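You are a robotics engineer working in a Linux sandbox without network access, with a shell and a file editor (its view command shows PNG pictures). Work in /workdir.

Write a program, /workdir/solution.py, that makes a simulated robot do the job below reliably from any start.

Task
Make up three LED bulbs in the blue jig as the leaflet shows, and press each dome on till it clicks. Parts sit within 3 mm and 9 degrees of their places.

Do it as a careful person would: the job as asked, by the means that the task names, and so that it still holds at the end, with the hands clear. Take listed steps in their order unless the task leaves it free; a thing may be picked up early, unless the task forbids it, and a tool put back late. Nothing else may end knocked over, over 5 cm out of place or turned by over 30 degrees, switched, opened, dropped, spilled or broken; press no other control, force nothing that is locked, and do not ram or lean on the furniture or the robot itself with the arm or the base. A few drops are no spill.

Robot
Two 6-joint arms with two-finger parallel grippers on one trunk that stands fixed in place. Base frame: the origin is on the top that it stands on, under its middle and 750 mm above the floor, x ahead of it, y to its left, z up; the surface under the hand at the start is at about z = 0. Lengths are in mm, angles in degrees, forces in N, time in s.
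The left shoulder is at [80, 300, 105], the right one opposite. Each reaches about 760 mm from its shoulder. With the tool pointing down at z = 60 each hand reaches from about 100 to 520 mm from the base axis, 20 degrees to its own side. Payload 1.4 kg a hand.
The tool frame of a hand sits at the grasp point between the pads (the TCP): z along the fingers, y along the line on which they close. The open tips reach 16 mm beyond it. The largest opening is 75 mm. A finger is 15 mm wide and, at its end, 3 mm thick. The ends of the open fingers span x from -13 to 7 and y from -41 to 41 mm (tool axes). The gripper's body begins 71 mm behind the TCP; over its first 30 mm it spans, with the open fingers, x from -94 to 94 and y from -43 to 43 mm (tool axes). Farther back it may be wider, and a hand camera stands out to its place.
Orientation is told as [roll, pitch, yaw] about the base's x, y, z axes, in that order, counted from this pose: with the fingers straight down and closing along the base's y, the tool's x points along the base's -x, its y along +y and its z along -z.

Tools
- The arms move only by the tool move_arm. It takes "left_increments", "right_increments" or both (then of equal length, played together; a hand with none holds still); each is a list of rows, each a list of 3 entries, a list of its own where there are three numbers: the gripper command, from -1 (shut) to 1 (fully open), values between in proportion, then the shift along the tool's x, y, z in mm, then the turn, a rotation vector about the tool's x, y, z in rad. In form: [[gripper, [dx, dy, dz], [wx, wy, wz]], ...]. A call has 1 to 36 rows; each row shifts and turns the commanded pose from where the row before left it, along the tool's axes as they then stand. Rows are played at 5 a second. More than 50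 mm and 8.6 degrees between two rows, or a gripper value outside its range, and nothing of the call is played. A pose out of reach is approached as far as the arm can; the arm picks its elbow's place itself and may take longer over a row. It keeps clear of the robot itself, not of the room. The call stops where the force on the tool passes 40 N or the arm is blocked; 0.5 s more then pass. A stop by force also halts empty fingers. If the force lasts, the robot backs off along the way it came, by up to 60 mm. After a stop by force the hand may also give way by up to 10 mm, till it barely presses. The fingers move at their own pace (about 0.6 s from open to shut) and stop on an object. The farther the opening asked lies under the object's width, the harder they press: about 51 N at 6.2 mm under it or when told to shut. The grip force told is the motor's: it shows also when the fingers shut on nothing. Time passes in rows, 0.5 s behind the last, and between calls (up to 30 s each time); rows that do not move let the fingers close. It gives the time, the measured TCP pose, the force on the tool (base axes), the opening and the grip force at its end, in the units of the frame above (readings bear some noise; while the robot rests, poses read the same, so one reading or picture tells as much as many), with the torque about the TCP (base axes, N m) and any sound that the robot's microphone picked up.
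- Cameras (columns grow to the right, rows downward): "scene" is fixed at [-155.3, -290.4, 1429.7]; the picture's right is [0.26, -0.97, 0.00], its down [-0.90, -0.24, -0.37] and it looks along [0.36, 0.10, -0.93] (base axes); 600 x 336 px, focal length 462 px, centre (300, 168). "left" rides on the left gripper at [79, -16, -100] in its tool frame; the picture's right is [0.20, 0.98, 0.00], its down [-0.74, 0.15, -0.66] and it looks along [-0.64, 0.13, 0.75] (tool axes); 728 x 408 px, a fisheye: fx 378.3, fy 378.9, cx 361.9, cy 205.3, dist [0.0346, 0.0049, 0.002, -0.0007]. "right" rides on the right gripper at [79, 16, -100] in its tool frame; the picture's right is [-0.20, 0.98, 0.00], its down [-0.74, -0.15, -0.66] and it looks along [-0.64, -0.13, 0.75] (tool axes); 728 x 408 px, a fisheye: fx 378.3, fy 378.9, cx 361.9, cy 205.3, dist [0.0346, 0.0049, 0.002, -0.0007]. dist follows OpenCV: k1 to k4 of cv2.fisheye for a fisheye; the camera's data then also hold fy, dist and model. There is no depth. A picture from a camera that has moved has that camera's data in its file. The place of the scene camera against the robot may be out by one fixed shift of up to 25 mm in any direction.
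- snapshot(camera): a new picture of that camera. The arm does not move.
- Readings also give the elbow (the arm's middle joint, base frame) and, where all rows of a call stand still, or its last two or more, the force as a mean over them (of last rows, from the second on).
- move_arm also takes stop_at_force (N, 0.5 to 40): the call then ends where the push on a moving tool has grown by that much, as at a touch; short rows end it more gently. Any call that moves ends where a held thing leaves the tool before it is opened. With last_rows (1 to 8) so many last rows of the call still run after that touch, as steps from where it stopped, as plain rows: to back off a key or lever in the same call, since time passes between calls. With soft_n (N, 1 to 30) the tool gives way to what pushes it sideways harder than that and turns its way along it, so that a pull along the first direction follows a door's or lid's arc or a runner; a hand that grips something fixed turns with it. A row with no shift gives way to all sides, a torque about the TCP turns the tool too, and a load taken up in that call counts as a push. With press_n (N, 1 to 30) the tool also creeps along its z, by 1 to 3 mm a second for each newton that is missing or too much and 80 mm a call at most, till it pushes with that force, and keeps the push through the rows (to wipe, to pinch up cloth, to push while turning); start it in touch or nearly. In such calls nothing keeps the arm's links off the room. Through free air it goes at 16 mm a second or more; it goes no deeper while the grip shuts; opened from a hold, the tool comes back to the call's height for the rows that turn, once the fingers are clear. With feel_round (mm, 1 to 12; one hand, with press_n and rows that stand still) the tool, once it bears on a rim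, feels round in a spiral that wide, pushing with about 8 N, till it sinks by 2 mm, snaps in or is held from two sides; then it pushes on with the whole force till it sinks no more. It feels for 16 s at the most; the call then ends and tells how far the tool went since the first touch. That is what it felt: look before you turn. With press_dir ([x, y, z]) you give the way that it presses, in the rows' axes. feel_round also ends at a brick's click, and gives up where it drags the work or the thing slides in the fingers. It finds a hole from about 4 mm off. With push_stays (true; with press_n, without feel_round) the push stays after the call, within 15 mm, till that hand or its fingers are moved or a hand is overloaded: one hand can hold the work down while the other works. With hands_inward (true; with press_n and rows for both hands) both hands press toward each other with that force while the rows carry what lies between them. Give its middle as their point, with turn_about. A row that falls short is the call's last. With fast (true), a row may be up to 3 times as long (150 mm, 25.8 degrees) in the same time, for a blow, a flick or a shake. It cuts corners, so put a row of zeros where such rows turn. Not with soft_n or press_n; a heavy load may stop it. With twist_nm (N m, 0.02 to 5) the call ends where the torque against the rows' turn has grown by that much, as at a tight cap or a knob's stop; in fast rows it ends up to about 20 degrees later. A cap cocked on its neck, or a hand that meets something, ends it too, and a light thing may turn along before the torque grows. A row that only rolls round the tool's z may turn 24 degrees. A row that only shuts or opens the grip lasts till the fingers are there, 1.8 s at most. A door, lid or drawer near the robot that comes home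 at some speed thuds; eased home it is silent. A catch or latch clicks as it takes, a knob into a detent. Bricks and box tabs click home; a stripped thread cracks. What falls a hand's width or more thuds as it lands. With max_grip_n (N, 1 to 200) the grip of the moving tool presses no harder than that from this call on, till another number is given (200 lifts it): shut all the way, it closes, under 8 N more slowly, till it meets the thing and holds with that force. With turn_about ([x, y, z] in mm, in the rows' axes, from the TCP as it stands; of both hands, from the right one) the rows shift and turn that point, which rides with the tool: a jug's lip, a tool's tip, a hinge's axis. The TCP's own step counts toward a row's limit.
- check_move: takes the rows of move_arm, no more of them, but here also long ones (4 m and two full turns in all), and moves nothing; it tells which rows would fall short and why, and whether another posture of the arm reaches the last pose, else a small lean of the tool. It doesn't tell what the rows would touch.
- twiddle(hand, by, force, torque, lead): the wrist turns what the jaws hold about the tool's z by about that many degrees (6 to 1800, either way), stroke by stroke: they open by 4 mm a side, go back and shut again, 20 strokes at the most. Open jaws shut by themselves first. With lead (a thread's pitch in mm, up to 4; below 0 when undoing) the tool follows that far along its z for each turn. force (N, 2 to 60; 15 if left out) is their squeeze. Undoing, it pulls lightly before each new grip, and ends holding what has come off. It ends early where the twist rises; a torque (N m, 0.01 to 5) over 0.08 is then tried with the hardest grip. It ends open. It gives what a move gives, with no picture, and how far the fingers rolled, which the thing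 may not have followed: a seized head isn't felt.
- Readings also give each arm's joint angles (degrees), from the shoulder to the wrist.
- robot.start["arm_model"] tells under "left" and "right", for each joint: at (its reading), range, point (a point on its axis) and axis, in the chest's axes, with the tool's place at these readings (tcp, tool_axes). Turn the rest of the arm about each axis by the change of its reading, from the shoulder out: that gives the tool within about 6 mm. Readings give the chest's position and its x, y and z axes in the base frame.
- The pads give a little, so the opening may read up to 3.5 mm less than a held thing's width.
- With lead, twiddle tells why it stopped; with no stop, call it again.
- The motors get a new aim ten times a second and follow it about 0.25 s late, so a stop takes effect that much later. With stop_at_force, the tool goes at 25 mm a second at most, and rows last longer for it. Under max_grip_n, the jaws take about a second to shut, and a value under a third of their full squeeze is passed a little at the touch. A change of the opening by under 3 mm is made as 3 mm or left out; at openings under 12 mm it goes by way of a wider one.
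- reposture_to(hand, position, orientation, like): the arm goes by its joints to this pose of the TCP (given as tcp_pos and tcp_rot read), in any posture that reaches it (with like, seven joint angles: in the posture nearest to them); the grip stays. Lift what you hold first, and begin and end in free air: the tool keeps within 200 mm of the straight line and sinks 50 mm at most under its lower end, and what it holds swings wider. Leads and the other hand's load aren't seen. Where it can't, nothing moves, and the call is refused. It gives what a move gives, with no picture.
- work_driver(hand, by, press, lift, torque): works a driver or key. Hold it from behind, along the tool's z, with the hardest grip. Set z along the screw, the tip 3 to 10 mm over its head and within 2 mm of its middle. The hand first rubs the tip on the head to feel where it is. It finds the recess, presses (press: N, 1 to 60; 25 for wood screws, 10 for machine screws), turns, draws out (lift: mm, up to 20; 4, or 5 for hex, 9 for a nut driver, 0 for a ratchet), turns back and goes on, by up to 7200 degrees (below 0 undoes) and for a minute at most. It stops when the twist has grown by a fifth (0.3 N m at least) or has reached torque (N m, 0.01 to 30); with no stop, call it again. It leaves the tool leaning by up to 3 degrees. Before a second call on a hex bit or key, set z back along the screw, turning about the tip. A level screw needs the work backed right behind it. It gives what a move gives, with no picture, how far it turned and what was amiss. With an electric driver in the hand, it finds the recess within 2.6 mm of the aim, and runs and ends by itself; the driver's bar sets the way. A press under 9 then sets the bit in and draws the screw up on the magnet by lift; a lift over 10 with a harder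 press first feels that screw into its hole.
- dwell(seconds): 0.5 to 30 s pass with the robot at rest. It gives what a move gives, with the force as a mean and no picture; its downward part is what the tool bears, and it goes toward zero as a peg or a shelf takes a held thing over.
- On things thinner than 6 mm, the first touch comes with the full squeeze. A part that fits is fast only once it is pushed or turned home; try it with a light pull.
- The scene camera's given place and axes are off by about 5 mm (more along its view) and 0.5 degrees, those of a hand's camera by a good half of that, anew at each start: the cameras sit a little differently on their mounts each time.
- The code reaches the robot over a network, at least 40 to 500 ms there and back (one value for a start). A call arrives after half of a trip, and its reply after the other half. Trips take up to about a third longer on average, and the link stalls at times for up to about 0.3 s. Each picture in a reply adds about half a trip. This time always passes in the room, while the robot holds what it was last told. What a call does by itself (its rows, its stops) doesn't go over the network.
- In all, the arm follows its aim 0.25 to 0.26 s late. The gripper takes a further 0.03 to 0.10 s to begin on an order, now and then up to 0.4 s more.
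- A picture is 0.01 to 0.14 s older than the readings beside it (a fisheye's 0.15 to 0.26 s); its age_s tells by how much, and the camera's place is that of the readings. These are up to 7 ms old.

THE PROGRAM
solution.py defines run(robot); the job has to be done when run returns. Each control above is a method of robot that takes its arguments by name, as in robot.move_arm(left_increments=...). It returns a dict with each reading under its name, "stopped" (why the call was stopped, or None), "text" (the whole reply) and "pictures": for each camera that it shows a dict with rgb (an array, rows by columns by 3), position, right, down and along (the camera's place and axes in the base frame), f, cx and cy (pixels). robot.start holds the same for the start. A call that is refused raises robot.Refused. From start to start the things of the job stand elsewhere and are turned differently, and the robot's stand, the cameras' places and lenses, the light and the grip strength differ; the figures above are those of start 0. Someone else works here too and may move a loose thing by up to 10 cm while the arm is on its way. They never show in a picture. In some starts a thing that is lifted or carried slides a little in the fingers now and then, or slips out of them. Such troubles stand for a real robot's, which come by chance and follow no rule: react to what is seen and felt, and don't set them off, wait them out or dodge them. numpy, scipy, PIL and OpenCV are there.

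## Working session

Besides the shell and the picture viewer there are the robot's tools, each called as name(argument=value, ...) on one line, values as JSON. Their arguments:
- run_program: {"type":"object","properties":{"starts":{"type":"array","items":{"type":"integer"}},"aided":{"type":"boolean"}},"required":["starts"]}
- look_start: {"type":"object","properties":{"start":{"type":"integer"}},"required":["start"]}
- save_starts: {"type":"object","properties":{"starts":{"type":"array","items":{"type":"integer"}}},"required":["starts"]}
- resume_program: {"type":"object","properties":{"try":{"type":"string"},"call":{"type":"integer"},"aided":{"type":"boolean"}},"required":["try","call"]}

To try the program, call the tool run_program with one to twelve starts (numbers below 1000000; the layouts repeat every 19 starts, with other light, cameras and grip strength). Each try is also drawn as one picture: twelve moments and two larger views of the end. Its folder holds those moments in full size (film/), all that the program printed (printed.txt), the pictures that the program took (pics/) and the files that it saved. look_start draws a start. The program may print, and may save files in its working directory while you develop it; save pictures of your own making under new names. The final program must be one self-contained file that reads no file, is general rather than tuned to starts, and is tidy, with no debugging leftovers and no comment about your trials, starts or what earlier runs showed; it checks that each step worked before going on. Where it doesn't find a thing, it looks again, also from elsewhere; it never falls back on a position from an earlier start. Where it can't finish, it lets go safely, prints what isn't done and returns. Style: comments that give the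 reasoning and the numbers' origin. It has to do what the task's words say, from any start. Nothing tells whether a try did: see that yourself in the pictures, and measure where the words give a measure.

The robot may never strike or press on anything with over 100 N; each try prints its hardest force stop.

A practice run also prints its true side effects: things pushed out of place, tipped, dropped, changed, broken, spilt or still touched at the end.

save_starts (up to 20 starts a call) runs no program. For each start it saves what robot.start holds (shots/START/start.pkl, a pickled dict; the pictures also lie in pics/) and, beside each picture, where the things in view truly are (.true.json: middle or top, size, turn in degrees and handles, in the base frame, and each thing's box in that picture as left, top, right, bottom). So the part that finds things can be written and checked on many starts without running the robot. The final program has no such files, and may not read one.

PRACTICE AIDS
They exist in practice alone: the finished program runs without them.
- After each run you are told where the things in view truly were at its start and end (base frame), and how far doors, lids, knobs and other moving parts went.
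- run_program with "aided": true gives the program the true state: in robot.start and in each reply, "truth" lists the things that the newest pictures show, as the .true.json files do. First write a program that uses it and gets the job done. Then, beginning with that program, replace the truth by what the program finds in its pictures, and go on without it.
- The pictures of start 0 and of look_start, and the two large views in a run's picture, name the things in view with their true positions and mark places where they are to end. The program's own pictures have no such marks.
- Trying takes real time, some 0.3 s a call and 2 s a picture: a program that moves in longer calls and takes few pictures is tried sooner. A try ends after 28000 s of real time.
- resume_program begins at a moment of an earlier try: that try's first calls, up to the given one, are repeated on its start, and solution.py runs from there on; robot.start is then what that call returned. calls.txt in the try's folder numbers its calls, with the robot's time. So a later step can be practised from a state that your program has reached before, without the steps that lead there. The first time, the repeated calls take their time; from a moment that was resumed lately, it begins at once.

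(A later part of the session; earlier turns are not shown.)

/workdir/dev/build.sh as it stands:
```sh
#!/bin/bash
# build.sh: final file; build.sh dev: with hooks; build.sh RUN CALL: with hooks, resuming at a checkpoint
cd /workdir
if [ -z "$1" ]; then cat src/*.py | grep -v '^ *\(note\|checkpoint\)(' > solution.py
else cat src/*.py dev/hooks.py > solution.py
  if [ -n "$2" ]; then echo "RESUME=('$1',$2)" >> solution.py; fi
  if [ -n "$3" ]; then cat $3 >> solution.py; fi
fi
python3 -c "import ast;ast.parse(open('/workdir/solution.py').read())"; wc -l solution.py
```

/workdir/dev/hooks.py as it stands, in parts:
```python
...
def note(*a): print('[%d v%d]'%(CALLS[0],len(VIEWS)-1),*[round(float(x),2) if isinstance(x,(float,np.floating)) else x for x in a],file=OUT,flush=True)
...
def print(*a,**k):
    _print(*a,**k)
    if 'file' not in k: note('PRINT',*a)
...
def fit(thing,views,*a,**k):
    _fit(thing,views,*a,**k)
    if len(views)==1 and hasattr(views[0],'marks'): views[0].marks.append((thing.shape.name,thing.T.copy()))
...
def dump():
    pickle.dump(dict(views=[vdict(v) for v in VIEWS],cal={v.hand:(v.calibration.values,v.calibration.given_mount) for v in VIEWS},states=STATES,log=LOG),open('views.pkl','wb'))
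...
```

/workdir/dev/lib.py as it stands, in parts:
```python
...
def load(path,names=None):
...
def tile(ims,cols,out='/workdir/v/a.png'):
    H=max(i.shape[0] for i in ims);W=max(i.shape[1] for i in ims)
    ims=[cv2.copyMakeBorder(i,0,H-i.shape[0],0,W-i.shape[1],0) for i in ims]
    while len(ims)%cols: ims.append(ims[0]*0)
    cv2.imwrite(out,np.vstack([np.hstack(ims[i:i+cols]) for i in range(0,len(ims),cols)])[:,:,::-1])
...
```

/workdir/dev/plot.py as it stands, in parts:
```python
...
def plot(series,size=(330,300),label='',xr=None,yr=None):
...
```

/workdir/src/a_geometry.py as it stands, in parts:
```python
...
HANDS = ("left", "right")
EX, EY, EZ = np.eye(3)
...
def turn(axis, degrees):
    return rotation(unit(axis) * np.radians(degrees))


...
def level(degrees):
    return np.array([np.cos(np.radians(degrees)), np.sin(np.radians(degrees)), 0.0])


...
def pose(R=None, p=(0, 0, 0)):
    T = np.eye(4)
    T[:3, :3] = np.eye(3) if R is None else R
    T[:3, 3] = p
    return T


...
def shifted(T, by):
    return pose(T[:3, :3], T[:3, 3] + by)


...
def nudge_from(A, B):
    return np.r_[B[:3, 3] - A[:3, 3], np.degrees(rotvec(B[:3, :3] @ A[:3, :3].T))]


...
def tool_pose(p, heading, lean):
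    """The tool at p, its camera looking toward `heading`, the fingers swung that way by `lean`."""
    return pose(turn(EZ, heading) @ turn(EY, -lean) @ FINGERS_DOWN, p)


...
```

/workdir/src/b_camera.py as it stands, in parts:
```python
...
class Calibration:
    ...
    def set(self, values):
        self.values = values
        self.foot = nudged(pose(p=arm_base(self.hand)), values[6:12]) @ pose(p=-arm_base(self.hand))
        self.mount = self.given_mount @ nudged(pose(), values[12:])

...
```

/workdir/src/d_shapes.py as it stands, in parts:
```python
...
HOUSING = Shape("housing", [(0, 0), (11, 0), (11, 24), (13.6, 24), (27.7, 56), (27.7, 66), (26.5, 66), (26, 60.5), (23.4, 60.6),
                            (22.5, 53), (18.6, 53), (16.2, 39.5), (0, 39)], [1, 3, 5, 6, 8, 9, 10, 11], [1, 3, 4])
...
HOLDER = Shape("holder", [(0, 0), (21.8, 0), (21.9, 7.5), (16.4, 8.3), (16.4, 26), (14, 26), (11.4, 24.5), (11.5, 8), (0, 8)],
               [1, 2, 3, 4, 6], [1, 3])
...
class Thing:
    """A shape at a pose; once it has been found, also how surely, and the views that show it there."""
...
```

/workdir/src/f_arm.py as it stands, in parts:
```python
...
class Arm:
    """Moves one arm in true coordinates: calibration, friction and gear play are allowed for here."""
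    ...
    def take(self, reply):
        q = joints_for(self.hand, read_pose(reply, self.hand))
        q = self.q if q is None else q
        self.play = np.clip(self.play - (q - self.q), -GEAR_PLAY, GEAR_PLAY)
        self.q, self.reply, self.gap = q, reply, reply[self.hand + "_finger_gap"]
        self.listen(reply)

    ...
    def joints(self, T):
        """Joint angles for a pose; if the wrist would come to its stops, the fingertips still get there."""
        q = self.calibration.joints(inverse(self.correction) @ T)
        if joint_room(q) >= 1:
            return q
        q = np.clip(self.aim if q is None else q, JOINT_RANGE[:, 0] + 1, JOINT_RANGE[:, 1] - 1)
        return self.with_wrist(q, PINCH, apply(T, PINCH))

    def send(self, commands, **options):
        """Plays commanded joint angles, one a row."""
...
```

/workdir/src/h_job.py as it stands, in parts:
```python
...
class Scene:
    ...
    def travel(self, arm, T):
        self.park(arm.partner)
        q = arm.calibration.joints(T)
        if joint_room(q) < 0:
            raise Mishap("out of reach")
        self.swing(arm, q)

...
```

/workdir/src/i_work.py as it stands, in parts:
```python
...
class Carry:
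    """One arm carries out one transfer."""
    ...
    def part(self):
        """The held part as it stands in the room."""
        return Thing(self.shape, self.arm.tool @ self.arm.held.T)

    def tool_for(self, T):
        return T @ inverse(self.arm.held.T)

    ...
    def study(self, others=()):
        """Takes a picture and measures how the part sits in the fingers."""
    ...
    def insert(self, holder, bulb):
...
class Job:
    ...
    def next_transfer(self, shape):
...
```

```bash
cd /workdir; awk -F'[][ ]' '$2>=59 && $2<=135' runs/025_start0/log.txt | cut -c1-200; cat dev/lib.py | head -60
```

```text
[59 v25]     inch [ 0.02  0.01 -0.03] [0.1  0.09 0.16] [ 0.18  0.6  -0.63] [-0.11 -0.01 -0.11]
[59 v25] at [-0.09  0.13 -0.07  0.12  0.24 -0.32]
[61 v25] gap 54.1 55.6 [ 0.11  0.19 -0.07  0.16  0.23 -0.34] 32.6
[64 v26] held [-0.02  0.21  0.22  0.06  0.03 -0.03] 0.85
[64 v26]   nest [0.05 0.11] [0.85] off [ 1.15  2.14 15.91] 3.52
[65 v26]     inch [-0.01  0.1  -0.54] [0.06 0.82 2.64] [ 0.38 -0.9   0.4 ] [-0.04 -0.05 -0.24]
[66 v26]     inch [-0.03  0.09 -0.35] [0.29 0.74 1.73] [ 0.17 -0.38 -1.  ] [-0.04 -0.05 -0.24]
[67 v26]     inch [-0.03  0.08  0.75] [0.29 0.63 3.6 ] [ 0.13 -0.29 -0.29] [-0.04 -0.05 -0.14]
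[68 v26]     inch [-0.04  0.03 -0.31] [0.31 0.26 1.54] [ 0.18 -0.02  0.11] [-0.04 -0.05 -0.29]
[69 v26]     inch [-0.05  0.01 -0.21] [0.4  0.04 1.04] [-0.08 -0.07 -0.69] [-0.04 -0.05 -0.29]
[70 v26]     inch [ 0.02 -0.04 -0.01] [0.15 0.31 0.03] [-0.23 -0.01 -0.78] [-0.04 -0.05 -0.29]
[71 v27] held [-0.31  0.    0.4   0.04 -0.16 -0.02] 0.85
[71 v27]   nest [-0.08  0.17] [0.85] off [ 0.22 -1.3   4.51] 0.29
[71 v27]     inch [-0.05 -0.2   0.18] [0.45 1.56 0.89] [-0.23 -0.01 -0.78] [-0.04 -0.05 -0.29]
[72 v27]     inch [ 0.1  -0.19  0.17] [0.8  1.48 0.84] [-0.15  0.07  0.41] [-0.04 -0.05 -0.29]
[73 v27]     inch [ 0.08 -0.21 -0.24] [0.7  1.63 1.2 ] [ 0.32 -0.02  0.23] [-0.04 -0.05 -0.29]
[74 v27]     inch [-0.01 -0.18  0.04] [0.09 1.39 0.19] [ 0.31  0.06 -0.43] [-0.04 -0.05 -0.29]
[75 v27]   push 14.33 [ 0.49 -1.17  3.73]
[76 v27]   push 10.67 [ 0.71 -1.52  2.92]
[77 v27]   push 7.0 [ 0.21 -1.36  3.21]
[78 v27]   push 3.33 [ 0.37 -1.44  1.93]
[79 v27]   push -0.33 [ 0.21 -1.54  5.33]
[79 v27] peck 0 0 4.99
[81 v28] held [-0.13  0.01 -0.09 -0.01 -0.22  0.01] 0.85
[81 v28]   nest [-0.13 -0.05] [0.86] off [ 0.36 -1.02  3.37] 0.77
[81 v28]     inch [-0.02 -0.33  0.17] [0.2  2.64 0.83] [ 0.02 -0.61  0.22] [-0.04 -0.07 -0.29]
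[82 v28]     inch [-0.01 -0.3   0.12] [0.08 2.4  0.58] [ 0.03 -0.97  0.7 ] [-0.04 -0.07 -0.29]
[83 v28]     inch [-0.    0.24 -0.42] [0.03 1.87 2.05] [ 0.02 -0.69  0.21] [-0.04 -0.07 -0.29]
[84 v28]     inch [0.05 0.24 0.15] [0.43 1.88 0.72] [ 0.07 -0.39 -0.32] [-0.04 -0.07 -0.29]
[85 v28]     inch [ 0.05  0.31 -0.07] [0.43 2.42 0.36] [ 0.19 -0.12  0.45] [-0.04 -0.07 -0.29]
[86 v28]     inch [ 0.03  0.3  -0.2 ] [0.23 2.39 1.  ] [ 0.27  0.9  -0.26] [-0.04 -0.07 -0.29]
[87 v28]     inch [ 0.03  0.01 -0.17] [0.23 0.06 0.85] [ 0.18  0.86 -0.56] [-0.04 -0.07 -0.29]
[89 v29] held [-0.04  0.04  0.04  0.01  0.01 -0.01] 0.88
[89 v29]   nest [0.08 0.13] [0.79] off [ 0.64 -1.38  6.86] 0.7
[89 v29]     inch [-0.01  0.08  0.2 ] [0.09 0.65 0.98] [ 0.24  0.38 -0.2 ] [-0.04 -0.07 -0.29]
[90 v29]     inch [ 0.01 -0.01 -0.49] [0.07 0.09 2.45] [-0.07  0.31 -0.17] [-0.04 -0.07 -0.44]
[91 v29]     inch [ 0.01 -0.02 -0.26] [0.05 0.18 1.3 ] [ 0.11  0.16 -0.73] [-0.04 -0.07 -0.44]
[92 v29]     inch [ 0.01 -0.04  0.28] [0.05 0.28 1.36] [ 0.06  0.06 -0.48] [-0.04 -0.07 -0.44]
[93 v29]     inch [ 0.01 -0.09  0.26] [0.06 0.68 1.28] [-0.02  0.02  0.62] [-0.04 -0.07 -0.44]
[94 v29]     inch [ 0.02 -0.09 -0.09] [0.13 0.7  0.43] [ 0.02 -0.    0.53] [-0.04 -0.07 -0.44]
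[95 v29]     inch [ 0.02 -0.08 -0.1 ] [0.13 0.64 0.5 ] [ 0.03  0.   -0.1 ] [-0.04 -0.07 -0.44]
[97 v29]   push 14.33 [ 0.32 -0.42  3.29]
[98 v29]   push 10.67 [ 0.51 -0.6   2.8 ]
[99 v29]   push 7.0 [ 0.95 -1.48  2.27]
[100 v29]   push 3.33 [ 0.67 -1.81  4.4 ]
[101 v29]   twist 6 [ 0.51 -0.69  4.4 ]
[102 v29]   push -0.13 [ 0.42 -0.92  4.37]
[102 v29] peck 0 0 4.24
[104 v30] held [ 0.32  0.04 -0.35 -0.1   0.06  0.06] 0.85
[104 v30]   nest [-0.01 -0.16] [0.87] off [  0.41  -0.02 -13.12] 2.01
[105 v30]     inch [ 0.09 -2.21 -0.02] [ 0.75 17.44  0.12] [ 0.11 -1.41 -1.11] [-0.04 -0.07 -0.44]
[106 v30]     inch [0.04 0.67 0.8 ] [0.32 5.37 3.8 ] [ 0.33 -0.56 -0.06] [-0.04 -0.07 -0.44]
[107 v30]     inch [-0.03  0.06  0.23] [0.23 0.44 1.11] [0.3  0.71 0.52] [-0.04 -0.07 -0.44]
[108 v30]     inch [-0.03  0.05  0.22] [0.24 0.43 1.08] [0.17 0.36 0.74] [-0.04 -0.07 -0.44]
[109 v30]     inch [-0.07  0.05  0.02] [0.56 0.38 0.08] [0.15 0.17 0.74] [-0.04 -0.07 -0.44]
[110 v30]     inch [ 0.02 -0.01 -0.03] [0.15 0.08 0.13] [-0.22  0.14  0.2 ] [-0.04 -0.07 -0.44]
[111 v31] held [-2.    0.27  1.11 -0.25 -1.87  0.13] 0.87
[111 v31]   nest [-0.04  0.16] [0.86] off [ 1.14 -2.67  6.59] 3.07
[112 v31]     inch [0.02 0.51 0.12] [0.18 4.04 0.57] [ 0.08  0.69 -0.45] [-0.04 -0.01 -0.45]
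[113 v31]     inch [-0.01 -0.07  0.06] [0.05 0.52 0.28] [0.17 0.59 0.38] [-0.04 -0.01 -0.45]
[114 v32] held [-0.43  0.02  0.49  0.03 -0.39 -0.01] 0.88
[114 v32]   nest [-0.05 -0.02] [0.83] off [ 0.3  -1.06  4.34] 0.53
[114 v32]     inch [-0.03 -0.19  0.15] [0.23 1.53 0.72] [0.17 0.59 0.38] [-0.04 -0.01 -0.45]
[115 v32]     inch [-0.03 -0.2   0.14] [0.27 1.56 0.69] [0.11 0.29 0.61] [-0.04 -0.01 -0.45]
[116 v32]     inch [-0.04 -0.2   0.11] [0.3  1.57 0.55] [0.09 0.16 0.72] [-0.04 -0.01 -0.45]
[117 v32]     inch [-0.04 -0.2   0.11] [0.3  1.57 0.55] [0.05 0.08 0.83] [-0.04 -0.01 -0.45]
[118 v32]     inch [-0.04 -0.2  -0.05] [0.3  1.57 0.24] [-0.03  0.03  0.78] [-0.04 -0.01 -0.45]
[119 v33] held [-0.04 -0.01  0.03  0.   -0.04 -0.  ] 0.9
[119 v33]   nest [ 0.08 -0.08] [0.86] off [-0.13 -0.22  3.25] 0.56
[119 v33]     inch [-0.02 -0.19 -0.05] [0.17 1.49 0.22] [-0.03  0.03  0.78] [-0.04 -0.01 -0.45]
[120 v33]   push 14.33 [-0.41  0.4   1.33]
[121 v33]   push 10.67 [ 0.21 -0.44  1.61]
[122 v33]   push 7.0 [ 1.04 -1.25  2.8 ]
[123 v33]   push 3.33 [ 1.03 -1.18  5.62]
[124 v33]   twist 6 [ 0.7  -2.1  10.66]
[125 v33]   twist 12 [ 1.06 -1.99 11.32]
[126 v33]   twist 18 [ 1.11 -1.66 11.55]
[127 v33]   twist 24 [ 1.63 -1.69 11.2 ]
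[128 v33]   twist 30 [ 1.33 -1.71 11.2 ]
[129 v33]   twist 18 [ 1.58 -1.45 11.35]
[130 v33]   twist 12 [ 1.37 -1.33 11.34]
[131 v33]   twist 6 [ 1.22 -2.03 11.12]
[132 v33]   twist 0 [ 1.27 -2.35  9.51]
[133 v33]   twist -6 [ 0.76 -1.67  5.9 ]
[134 v33]   push 1.97 [ 0.75 -1.69  3.97]
[134 v33] peck 0.8 0 5.94
import glob,pickle,sys,time
for _f in sorted(glob.glob('/workdir/src/*.py')): exec(compile(open(_f).read(),_f,'exec'))
note=lambda *a:print(*a);checkpoint=lambda j:None
np.set_printoptions(precision=2,suppress=True,linewidth=200)
PLAY=np.array([.15,.02,.03,.04,.04,.04])
def load(path,names=None):
    import re,os
    L=pickle.load(open(path,'rb'));st=pickle.load(open('/workdir/shots/%d/start.pkl'%int(re.search(r'start(\d+)',path).group(1)),'rb'))
    cal={h:Calibration(h,st) for h in HANDS};V=[];prev={}
    for e in L:
        h=e['cam'];q=(joints_for(h,read_pose(e['read'],h))+joints_for(h,camera_pose(e['pic'])@inverse(cal[h].given_mount)))/2
        q0,p0=prev.get(h,(q,0));p=np.clip(p0-(q-q0),-PLAY,PLAY);prev[h]=(q,p)
        if names and e['name'] not in names: continue
        v=View(e['pic'],cal[h],q+p,e['read'][h+'_finger_gap']);v.name=e['name'];v.truth=e['truth'];V.append(v)
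    return V,cal
def loadcal(run,names=None):
    V,cal=load(f'/workdir/runs/{run}/log.pkl');c,N=pickle.load(open(f'/workdir/runs/{run}/cal.pkl','rb'))
    for h in HANDS: cal[h].set(c[h])
    for v,n in zip(V,N): v.nudge=n;v.place()
    return [v for v in V if not names or v.name in names],cal
def alltruth(V):
    out={}
    for v in V:
        for t in v.truth or []: out[(t['name'],tuple(t['centre']))]=t
    return list(out.values())
def mosaic(V,z=12,f=lambda v:v.rgb,res=1.):
    xs,ys=np.meshgrid(np.arange(600,100,-res),np.arange(560,-720,-res),indexing='ij');G=np.stack([xs,ys,0*xs+z],-1);S=[]
    for v in V:
        uv=v.project(G);im=sample(f(v).astype(np.float32),uv);ok=v.inside(uv)&(np.linalg.norm(G-v.eye,axis=-1)<400)&(sample(v.rgb,uv).max(-1)>70);im[~ok]=np.nan;S.append(im)
    import warnings;warnings.simplefilter('ignore')
    return np.nan_to_num(np.nanmedian(S,0)).astype(np.uint8)
def views_of(run):
    D=pickle.load(open(f'/workdir/runs/{run}/views.pkl','rb'));cal={}
    for h,(x,m) in D['cal'].items():
        c=cal[h]=Calibration.__new__(Calibration);c.hand=h;c.given_mount=m;c.set(x)
    V=[]
    for i,d in enumerate(D['views']):
        v=View(dict(rgb=d['rgb'] if d['rgb'].ndim==3 else cv2.imdecode(d['rgb'],1),f=d['focal'][0],fy=d['focal'][1],cx=d['centre'][0],cy=d['centre'][1],dist=d['dist']),cal[d['hand']],d['q'],d['gap']);v.nudge=d['nudge'];v.place();v.truth=d.get('truth');v.call=d.get('call');v.index=i;V.append(v)
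    return V,cal,D
def tile(ims,cols,out='/workdir/v/a.png'):
    H=max(i.shape[0] for i in ims);W=max(i.shape[1] for i in ims)
    ims=[cv2.copyMakeBorder(i,0,H-i.shape[0],0,W-i.shape[1],0) for i in ims]
    while len(ims)%cols: ims.append(ims[0]*0)
    cv2.imwrite(out,np.vstack([np.hstack(ims[i:i+cols]) for i in range(0,len(ims),cols)])[:,:,::-1])
def zoom(v,c=None,half=None,size=400,marks=(),label='',gamma=True):
    """crop round pixel c, turned upright; marks: list of (uv array, colour)"""
    if c is None: k=size/728;M=np.array([[-k,0,727*k],[0,-k,407*k]]);sz=(size,int(408*k))
    else: k=size/(2*half);M=np.array([[-k,0,size/2+k*c[0]],[0,-k,size/2+k*c[1]]]);sz=(size,size)
    im=cv2.warpAffine(v.rgb if k>=1 else cv2.GaussianBlur(v.rgb,(0,0),.4/k),M,sz,flags=cv2.INTER_CUBIC)
    if gamma: g=np.log(0.5)/np.log(max(np.mean(im[im>0]) if im.any() else 99,5)/255);im=(255*(im/255.)**min(g,1)).astype(np.uint8)
    for uv,col in marks:
        for p in np.reshape(uv,(-1,2))@M[:,:2].T+M[:,2]:
            if np.isfinite(p).all() and abs(p).max()<5000: cv2.circle(im,tuple(np.round(p*16).astype(int).tolist()),14,col,-1,cv2.LINE_AA,4)
    cv2.putText(im,str(label),(4,16),0,.5,(255,0,0),1,cv2.LINE_AA);return im
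```

```bash
cd /workdir; ls dev runs; grep -l "feel_round\|press_n\|soft_n" dev/*; tail -n 40 runs/025_start0/log.txt | cut -c1-160 | grep -v inch
```

```text
dev:
ba.py
ba2.py
base0.py
base1.py
build.sh
cam.py
cover.py
crop.py
e1.py
e2.py
e3.py
e4.py
e5.py
e6.py
errfit.py
fake.py
hooks.py
kin.py
kin0.py
lib.py
mont.py
plot.py
prof.py
show.py
t1.py
t10.py
t11.py
t2.py
t3.py
t4.py
t5.py
t6.py
t7.py
t8.py
t9.py

runs:
002_start1
003_start0
004_start0
005_start0
006_start1
006_start13
006_start16
006_start17
006_start2
006_start5
006_start6
006_start8
007_start0
008_start0
009_start0
010_start0
011_start0
012_start0
013_start0
014_start0
015_start0
016_start0
017_start0
018_start0
019_start0
020_start0
021_start0
022_start0
023_start0
024_start0
025_start0
[873 v147] peck 0 0 1.1
[874 v147]   press 5 [-0.64  0.08 -0.28  0.01  0.26 -0.21] False
[875 v147]   press 8 [-0.78  0.28 -0.54  0.04  0.35 -0.2 ] False
[876 v147]   press 11 [-1.37  0.49 -1.19  0.09  0.56 -0.19] False
[877 v147]   press 14 [-1.84  0.52 -1.64  0.09  0.69 -0.16] False
[878 v147]   press 17 [-3.06  0.22 -2.68 -0.13  1.03 -0.13] False
[879 v147] KEY heard snap
[879 v147]   press 20 [-4.1  -0.28 -3.96 -0.28  1.31 -0.1 ] True
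[880 v147] clicked True
[885 v148] seated dome [-0.87 -0.56  0.78 -0.88  0.32  0.  ] 0.77
[885 v148] CHECKPOINT 885 cpu 62
[885 v148] PLAN dome right 3.57 lean 10 h 16.0 [ 412.47 -234.6    35.6 ] 1.37 -> [ 298.04 -199.07  100.  ] 0.0
[889 v149] take dome right 10 [ 412.47 -234.6    35.6 ] 1.37 [-0.11  0.3   0.31 -0.62  0.14 -0.01] 0.64
[892 v149] at [-0.91 -0.23 -1.56 -0.27  0.68 -0.03]
[894 v149] gap 55.8 56.4 [-1.01 -0.43 -1.33 -0.34  0.71 -0.07] 40.2
[897 v150] held [-0.67 -0.27  1.01  0.02 -0.05 -0.  ] 0.69
[897 v150]   nest [ 0.36 -0.55] [0.66] off [-4.51 -1.57  9.28] 4.32
[901 v151] held [ 0.23 -0.01 -0.16  0.02  0.08 -0.  ] 0.71
[901 v151]   nest [0.08 0.11] [0.66] off [ 0.22 -0.18  4.13] 0.37
[902 v151]   push 2.67 [ 0.23  0.29 -1.43]
[903 v151]   push -0.67 [0.6  1.13 1.41]
[904 v151]   push -4.0 [1.25 1.46 4.43]
[904 v151] peck 0 0 0.43
[905 v151]   press 5 [-0.   -0.    0.04 -0.04  0.09 -0.  ] False
[906 v151]   press 8 [-0.36  0.04 -0.07 -0.02  0.21  0.01] False
[907 v151]   press 11 [-0.51  0.3  -0.31  0.04  0.31  0.03] False
[908 v151]   press 14 [-0.69  0.44 -1.06  0.04  0.49  0.04] False
[909 v151]   press 17 [-1.08  0.26 -1.62 -0.01  0.6   0.03] False
[910 v151] KEY heard snap
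[910 v151]   press 20 [-1.66  0.56 -2.63  0.06  0.87  0.08] True
[911 v151] clicked True
[916 v152] seated dome [-0.96 -0.01  0.75 -0.11  0.41  0.  ] 0.81
[916 v152] CHECKPOINT 916 cpu 64
```

```bash
cd /workdir; for f in dev/e5.py dev/e6.py dev/plot.py; do echo "== $f"; cat $f | cut -c1-260; done; for r in runs/01[4-9]* runs/02*; do echo $r $(ls $r | tr '\n' ' ') $(wc -l < $r/calls.txt); done
```

```text
== dev/e5.py
def work(self):
    sc=self.scene;arm=sc.arms[1]
    sc.travel(arm,tool_pose([310,-200,150],22,20));arm.open_in_air(30)
    R=[]
    for j in range(5):
        n=dict([(0,8),(1,13),(2,12),(3,10),(4,10)])[j]
        for d in [0.1]*n+[-0.1]*(2*n)+[0.1]*(2*n-2):
            arm.send([arm.command+d*np.eye(6)[j]]);R.append((j,arm.command.copy(),arm.q.copy(),np.array(arm.reply['right_joint angles']),arm.reply['time'],rd(arm)))
    pickle.dump(R,open('stairs.pkl','wb'))
Job.work=work
== dev/e6.py
def work(self):
    sc=self.scene;arm=sc.arms[1];rng=np.random.default_rng(0);R=[]
    for P in (tool_pose([310,-200,150],22,20),tool_pose([450,-420,110],-20,30)):
        sc.travel(arm,P);c0=arm.q.copy()
        for k in range(24):
            a,b=[(75,56),(28,9),(75,30)][k%3];arm.opening=a;arm.send([c0]*2)
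            d=rng.uniform(-1,1,6);arm.send([c0+2*d]);arm.send([c0+.3*d]);q1=arm.q.copy()
            arm.opening=b;arm.send([arm.command]*2,max_grip_n=200 if k%2 else 30);q2=arm.q.copy()
            R.append((k,q1-arm.command,q2-arm.command))
    pickle.dump(R,open('free.pkl','wb'))
Job.work=work
== dev/plot.py
import cv2,numpy as np
def plot(series,size=(330,300),label='',xr=None,yr=None):
    im=np.full((size[1],size[0],3),255,np.uint8);X=np.concatenate([s[0] for s in series]);Y=np.concatenate([s[1] for s in series])
    x0,x1=xr or (X.min(),X.max());y0,y1=yr or (Y.min(),Y.max())
    f=lambda x,y:(int(15+(x-x0)/(x1-x0+1e-9)*(size[0]-30)),int(size[1]-15-(y-y0)/(y1-y0+1e-9)*(size[1]-40)))
    cv2.line(im,f(x0,0),f(x1,0),(200,200,200));cv2.line(im,f(0,y0),f(0,y1),(200,200,200))
    for s,c in zip(series,[(200,0,0),(0,0,220),(0,150,0),(200,0,200),(0,160,160),(90,90,90)]*3):
        P=[f(x,y) for x,y in zip(s[0],s[1])]
        if len(s)<3:
            for a,b in zip(P,P[1:]): cv2.line(im,a,b,c,1,cv2.LINE_AA)
        for p in P: cv2.circle(im,p,2,c,-1)
    cv2.putText(im,'%s x %.2f..%.2f y %.2f..%.2f'%(label,x0,x1,y0,y1),(3,13),0,.4,(0,0,0),1,cv2.LINE_AA);return im
runs/014_start0 calls.txt film film.png over.state pics printed.txt solution.py views.pkl 88
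runs/015_start0 calls.txt film film.png pics printed.txt solution.py views.pkl 141
runs/016_start0 calls.txt film film.png p0.state p1.state p2.state p3.state pics printed.txt solution.py views.pkl 177
runs/017_start0 calls.txt film film.png pics printed.txt solution.py views.pkl 33
runs/018_start0 calls.txt film film.png pics printed.txt solution.py views.pkl 133
runs/019_start0 calls.txt film film.png pics printed.txt solution.py views.pkl 142
runs/020_start0 calls.txt film film.png pics printed.txt solution.py views.pkl 163
runs/021_start0 calls.txt d0.state film film.png pics printed.txt solution.py views.pkl 182
runs/022_start0 calls.txt film film.png log.txt pics printed.txt solution.py views.pkl 502
runs/023_start0 calls.txt film film.png log.txt printed.txt solution.py stairs.pkl views.pkl 312
runs/024_start0 calls.txt film film.png free.pkl log.txt printed.txt solution.py views.pkl 247
runs/025_start0 calls.txt film film.png log.txt pics printed.txt solution.py views.pkl 917
```

```bash
cd /workdir; cat > dev/t12.py <<'E'
exec(open('/workdir/dev/lib.py').read());exec(open('/workdir/dev/plot.py').read())
R=pickle.load(open('runs/023_start0/stairs.pkl','rb'));ims=[]
for j in range(5):
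    c=np.array([r[1][j] for r in R if r[0]==j]);q=np.array([r[2][j] for r in R if r[0]==j])
    ims.append(plot([(c-c[0],q-c[0])],label='J%d'%(j+1)))
D=pickle.load(open('runs/025_start0/views.pkl','rb'))['log']
for h in HANDS:
  for j in range(3):
    L=[l for l in D if l[0]==h];d=np.array([l[1][j] for l in L]);e=np.array([l[2][j] for l in L])
    ims.append(plot([(np.clip(d,-3,3),e,0)],label=h+' J%d move vs err'%(j+1)))
ims.insert(5,ims[0]*0)
tile(ims,3)
E
python3 dev/t12.py
```

```text
(no output)
```

View /workdir/v/a.png

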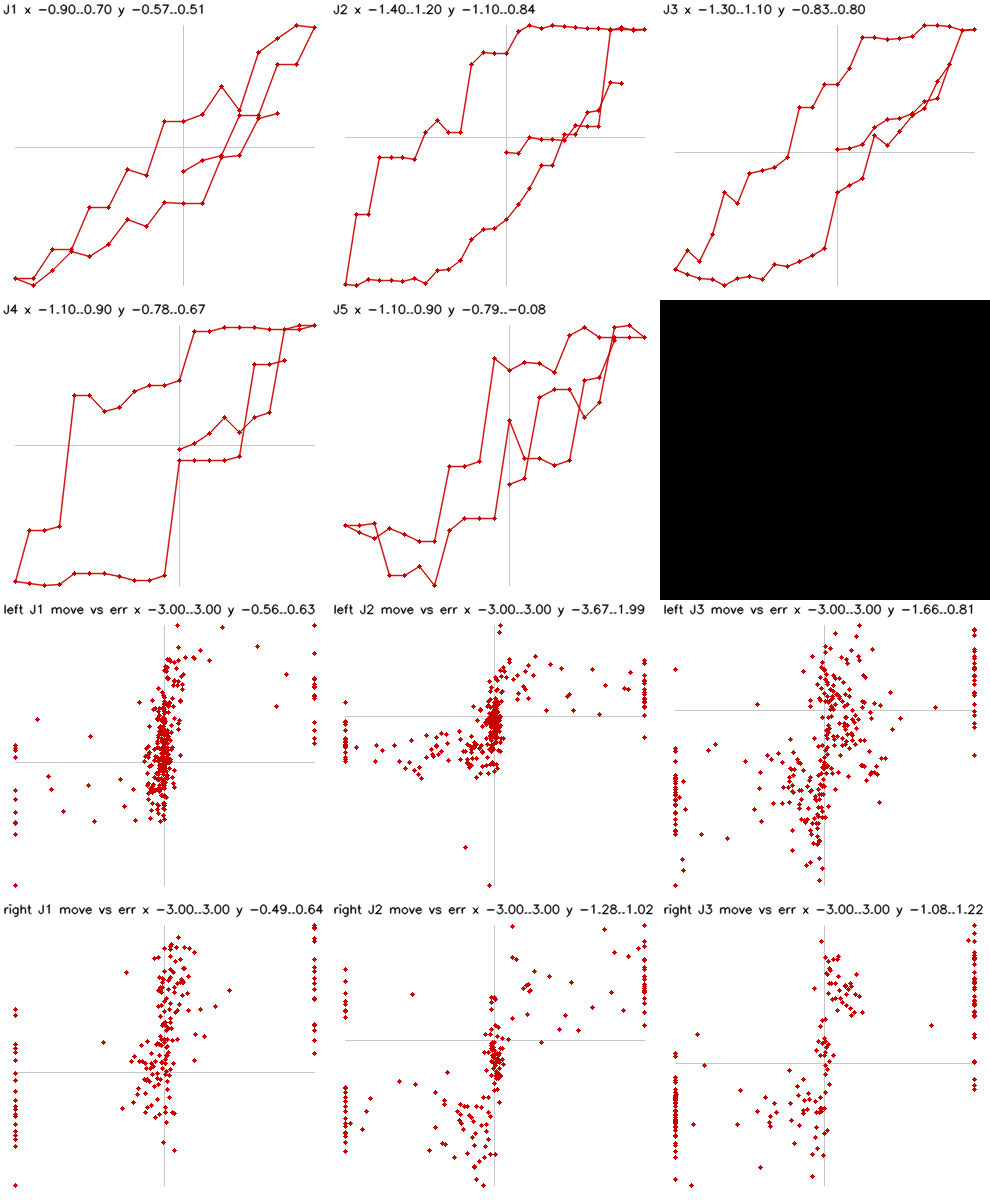

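```bash
cd /workdir; cat > dev/e7.py <<'E'
def work(self):
    sc=self.scene;rng=np.random.default_rng(0);R=[];base=np.array([0.25,0.7,0.7,0.5,0.4,0.4])
    for arm,P in ((sc.arms[0],tool_pose([302,-104,130],-50,30)),(sc.arms[1],tool_pose([300,-200,130],22,20))):
        sc.travel(arm,P);c0=arm.q+arm.bias
        for k in range(32):
            kind=k%4;c=c0+rng.uniform(-.5,.5,6);d=rng.choice([-1,1],6)*base*rng.uniform(1,2.5,6)
            s=rng.choice([-1,1],6)
            if kind==0: a=np.linspace(2,.5,12)*(-1)**np.arange(12)
            if kind==1: a=np.repeat(np.linspace(1.7,.6,8)*(-1)**np.arange(8),2)
            if kind==2: a=np.linspace(3.2,.8,12)*(-1)**np.arange(12)
            if kind==3: a=np.linspace(4.5,1.5,6)*(-1)**np.arange(6)
            arm.send([c+d]*2+[c+x*base*s for x in a]+[c])
            R.append((arm.hand,kind,c,arm.q.copy(),d,s))
    pickle.dump(R,open('dither.pkl','wb'))
Job.work=work
E
dev/build.sh 025_start0 52 dev/e7.py
```

```text
1847 solution.py
```

resume_program(try="025_start0", call=52)

```text
start 0: the program ran to its end; ended at 335 s after 68 calls; force stops 0; side effects: none; picture: runs/026_start0/film.png
truly, at the start (base frame, mm): bulb housing middle [219.0, 10.0, 45.0], turned -36.0 degrees; green driver board middle [485.0, 31.0, 26.0], turned -47.0 degrees; yellow-dotted lamp plate middle [304.0, -400.0, 26.0], turned -90.0 degrees; bulb housing middle [484.0, 147.0, 45.0], turned 123.0 degrees; green driver board middle [244.0, -104.0, 26.0], turned -107.0 degrees; yellow-dotted lamp plate middle [304.0, -475.0, 26.0], turned -90.0 degrees; bulb housing middle [405.0, 246.0, 45.0], turned 159.0 degrees; green driver board middle [229.0, 237.0, 26.0], turned 66.0 degrees; yellow-dotted lamp plate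 middle [304.0, -550.0, 26.0], turned -90.0 degrees; opal dome middle [430.0, -220.0, 35.0], turned -148.0 degrees; opal dome middle [436.0, -542.0, 35.0], turned 166.0 degrees; opal dome middle [366.0, -629.0, 35.0], turned 64.0 degrees; bulb job board middle [359.0, -190.0, 19.0], turned -90.0 degrees; blue bulb jig middle [314.0, -190.0, 35.0], turned -90.0 degrees; bulb leaflet middle [626.0, -209.0, 133.0], turned -90.0 degrees
truly, at the end (base frame, mm): bulb housing middle [219.0, 10.0, 45.0], turned -36.0 degrees; green driver board middle [485.0, 31.0, 26.0], turned -47.0 degrees; yellow-dotted lamp plate middle [304.0, -400.0, 26.0], turned -90.0 degrees; bulb housing middle [484.0, 147.0, 45.0], turned 123.0 degrees; green driver board middle [244.0, -104.0, 26.0], turned -107.0 degrees; yellow-dotted lamp plate middle [304.0, -475.0, 26.0], turned -90.0 degrees; bulb housing middle [405.0, 246.0, 45.0], turned 159.0 degrees; green driver board middle [229.0, 237.0, 26.0], turned 66.0 degrees; yellow-dotted lamp plate middle [304.0, -550.0, 26.0], turned -90.0 degrees; opal dome middle [430.0, -220.0, 35.0], turned -148.0 degrees; opal dome middle [436.0, -542.0, 35.0], turned 166.0 degrees; opal dome middle [366.0, -629.0, 35.0], turned 64.0 degrees; blue bulb jig middle [314.0, -190.0, 35.0], turned -90.0 degrees; bulb job board middle [359.0, -190.0, 19.0], turned -90.0 degrees; bulb leaflet middle [626.0, -209.0, 133.0], turned -90.0 degrees
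```

```bash
cd /workdir; cat > dev/t13.py <<'E'
import pickle,numpy as np,sys
np.set_printoptions(precision=2,suppress=True,linewidth=200)
R=pickle.load(open(sys.argv[1]+'/dither.pkl','rb'))
for h in sorted(set(r[0] for r in R)):
    for kind in sorted(set(r[1] for r in R)):
        e=np.array([r[3]-r[2] for r in R if r[0]==h and r[1]==kind]);d=np.sign([r[4] for r in R if r[0]==h and r[1]==kind]);s=np.array([r[5] for r in R if r[0]==h and r[1]==kind])
        if not len(e): continue
        print(h,kind,'mean',e.mean(0),'sd',e.std(0),'by d',((e-e.mean(0))*d).mean(0),'by s',((e-e.mean(0))*s).mean(0))
E
python3 dev/t13.py runs/026_start0
```

```text
left 0 mean [ 0.   -0.03  0.35 -0.11 -0.04 -0.12] sd [0.09 0.14 0.12 0.13 0.08 0.06] by d [-0.01  0.09 -0.03  0.06 -0.03 -0.02] by s [ 0.02  0.09  0.01  0.06  0.   -0.  ]
left 1 mean [ 0.02  0.08  0.29 -0.12 -0.1  -0.03] sd [0.05 0.17 0.28 0.17 0.08 0.08] by d [0.04 0.07 0.1  0.06 0.01 0.02] by s [ 0.    0.07  0.17 -0.08 -0.03 -0.04]
left 2 mean [-0.   -0.01  0.28 -0.09  0.   -0.03] sd [0.11 0.12 0.2  0.18 0.09 0.07] by d [-0.05  0.03  0.03 -0.07  0.02 -0.04] by s [ 0.04 -0.01 -0.16 -0.11 -0.03 -0.01]
left 3 mean [ 0.01  0.06  0.23 -0.01 -0.04  0.04] sd [0.05 0.08 0.17 0.23 0.1  0.13] by d [-0.02  0.   -0.09  0.11  0.01  0.03] by s [-0.02 -0.01 -0.02 -0.07 -0.03 -0.09]
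right 0 mean [-0.1   0.04  0.12  0.02 -0.11 -0.02] sd [0.12 0.09 0.13 0.1  0.1  0.08] by d [ 0.08  0.02 -0.05  0.01  0.   -0.03] by s [ 0.04 -0.01  0.06  0.01  0.01  0.03]
right 1 mean [-0.11  0.    0.13  0.02 -0.14 -0.03] sd [0.1  0.08 0.13 0.12 0.12 0.09] by d [ 0.02 -0.02  0.01  0.02  0.   -0.01] by s [ 0.07 -0.04  0.03  0.02 -0.1   0.04]
right 2 mean [-0.05  0.07  0.07 -0.03 -0.09  0.07] sd [0.06 0.09 0.16 0.13 0.06 0.12] by d [-0.03  0.01 -0.06 -0.05 -0.01 -0.08] by s [ 0.02 -0.03 -0.02 -0.03 -0.02 -0.02]
right 3 mean [-0.13 -0.06  0.14 -0.07 -0.15  0.07] sd [0.12 0.19 0.18 0.12 0.12 0.14] by d [-0.02 -0.09  0.04 -0.06 -0.02  0.06] by s [-0.09 -0.15 -0.11 -0.07  0.   -0.03]
```

```bash
cd /workdir; cat > dev/e8.py <<'E'
SHAKE = np.array([0.25, 0.7, -0.7, 0.5, 0.4, 0.4])
def wiggle(self, path, size=1.6, touching=False):
    sizes = np.r_[np.full(len(path), size), np.linspace(size, 0.5, 6)[1:]]
    path = list(path) + [path[-1]] * 5
    self.send([q + self.bias + s * (-1) ** k * SHAKE for k, (q, s) in enumerate(zip(path, sizes))] + [path[-1] + self.bias])
    if not touching: self.bias = self.bias + 0.4 * (path[-1] - self.q)
    self.aim, self.lead, self.play = self.q, self.command - self.q - self.bias, np.zeros(6)
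Arm.wiggle = wiggle
def work(self):
    sc=self.scene;rng=np.random.default_rng(0)
    plan=self.next_transfer(HOUSING);c=Carry(sc,plan);c.take();arm=c.arm;home=plan.part_at;holder=plan.goal.met[0];nest=Thing(HOLDER,holder.T)
    sc.travel(arm,c.tool_for(shifted(home,33*EZ)));arm.bias[:]=0
    def to(h,aside=np.zeros(3),n=3,r=0,tw=0,**k):
        start=arm.aim;goal=arm.joints(c.tool_for(shifted(home,h*EZ+aside)));path=list(np.linspace(start,goal,n+1)[1:])
        if r or tw: path+=[arm.joints(c.tool_for(shifted(home@pose(turn(EZ,tw*np.sin(np.radians(a)))),h*EZ+aside+r*min(1,(720-a)/180,a/180)*level(a)))) for a in range(45,721,45)]
        arm.wiggle(path,**k);d=nudge_from(home,c.part().T);note('   to',h,r,tw,'->',d);return d[2]
    c.study([nest]);to(26)
    for k in range(12):
        size=[1.3,1.8][k%2];aside=[0,1.5,2.5][k//4]*level(rng.uniform(0,360))
        to(25,aside)
        view=c.study([nest]);fit(nest,[view],[1,1,0,0,0,0],[c.part()],reaches=(4,3,2,1.5));home=pose(home[:3,:3],[*nest.T[:2,3],home[2,3]])
        note('TRIAL',k,'size',size,'aside',aside,'seen',nudge_from(home,c.part().T),'corr',arm.correction[:3,3]+arm.correction[:3,:3]@home[:3,3]-home[:3,3],arm.bias)
        h=to(12.5,aside,n=6,size=size,touching=True)
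        if h>15: h=to(12,aside,n=1,r=2,size=size,touching=True)
        if h<15:
            h=to(6,aside,n=4,size=size,touching=True)
            if h>8.5: h=to(6,aside,n=1,tw=10,size=size,touching=True)
            if h<8.5: h=to(-4,aside,n=5,size=size,touching=True)
        note('RESULT',h)
        to(25,n=8,touching=True)
Job.work=work
E
dev/build.sh 025_start0 52 dev/e8.py
```

```text
1863 solution.py
```

resume_program(try="025_start0", call=52)

```text
start 0: the program ran to its end; ended at 291 s after 86 calls; force stops 0; side effects: bulb body is still touched; picture: runs/027_start0/film.png
truly, at the start (base frame, mm): bulb housing middle [219.0, 10.0, 45.0], turned -36.0 degrees; green driver board middle [485.0, 31.0, 26.0], turned -47.0 degrees; yellow-dotted lamp plate middle [304.0, -400.0, 26.0], turned -90.0 degrees; bulb housing middle [484.0, 147.0, 45.0], turned 123.0 degrees; green driver board middle [244.0, -104.0, 26.0], turned -107.0 degrees; yellow-dotted lamp plate middle [304.0, -475.0, 26.0], turned -90.0 degrees; bulb housing middle [405.0, 246.0, 45.0], turned 159.0 degrees; green driver board middle [229.0, 237.0, 26.0], turned 66.0 degrees; yellow-dotted lamp plate middle [304.0, -550.0, 26.0], turned -90.0 degrees; opal dome middle [430.0, -220.0, 35.0], turned -148.0 degrees; opal dome middle [436.0, -542.0, 35.0], turned 166.0 degrees; opal dome middle [366.0, -629.0, 35.0], turned 64.0 degrees; bulb job board middle [359.0, -190.0, 19.0], turned -90.0 degrees; blue bulb jig middle [314.0, -190.0, 35.0], turned -90.0 degrees; bulb leaflet middle [626.0, -209.0, 133.0], turned -90.0 degrees
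truly, at the end (base frame, mm): bulb housing middle [219.0, 10.0, 45.0], turned -36.0 degrees; green driver board middle [485.0, 31.0, 26.0], turned -47.0 degrees; yellow-dotted lamp plate middle [304.0, -400.0, 26.0], turned -90.0 degrees; bulb housing middle [484.0, 147.0, 45.0], turned 123.0 degrees; green driver board middle [244.0, -104.0, 26.0], turned -107.0 degrees; yellow-dotted lamp plate middle [304.0, -475.0, 26.0], turned -90.0 degrees; bulb housing middle [314.0, -93.0, 98.0], turned 93.0 degrees; green driver board middle [229.0, 237.0, 26.0], turned 66.0 degrees; yellow-dotted lamp plate middle [304.0, -550.0, 26.0], turned -90.0 degrees; opal dome middle [430.0, -220.0, 35.0], turned -148.0 degrees; opal dome middle [436.0, -542.0, 35.0], turned 166.0 degrees; opal dome middle [366.0, -629.0, 35.0], turned 64.0 degrees; blue bulb jig middle [314.0, -190.0, 35.0], turned -90.0 degrees; bulb job board middle [359.0, -190.0, 19.0], turned -90.0 degrees; bulb leaflet middle [626.0, -209.0, 133.0], turned -90.0 degrees
```

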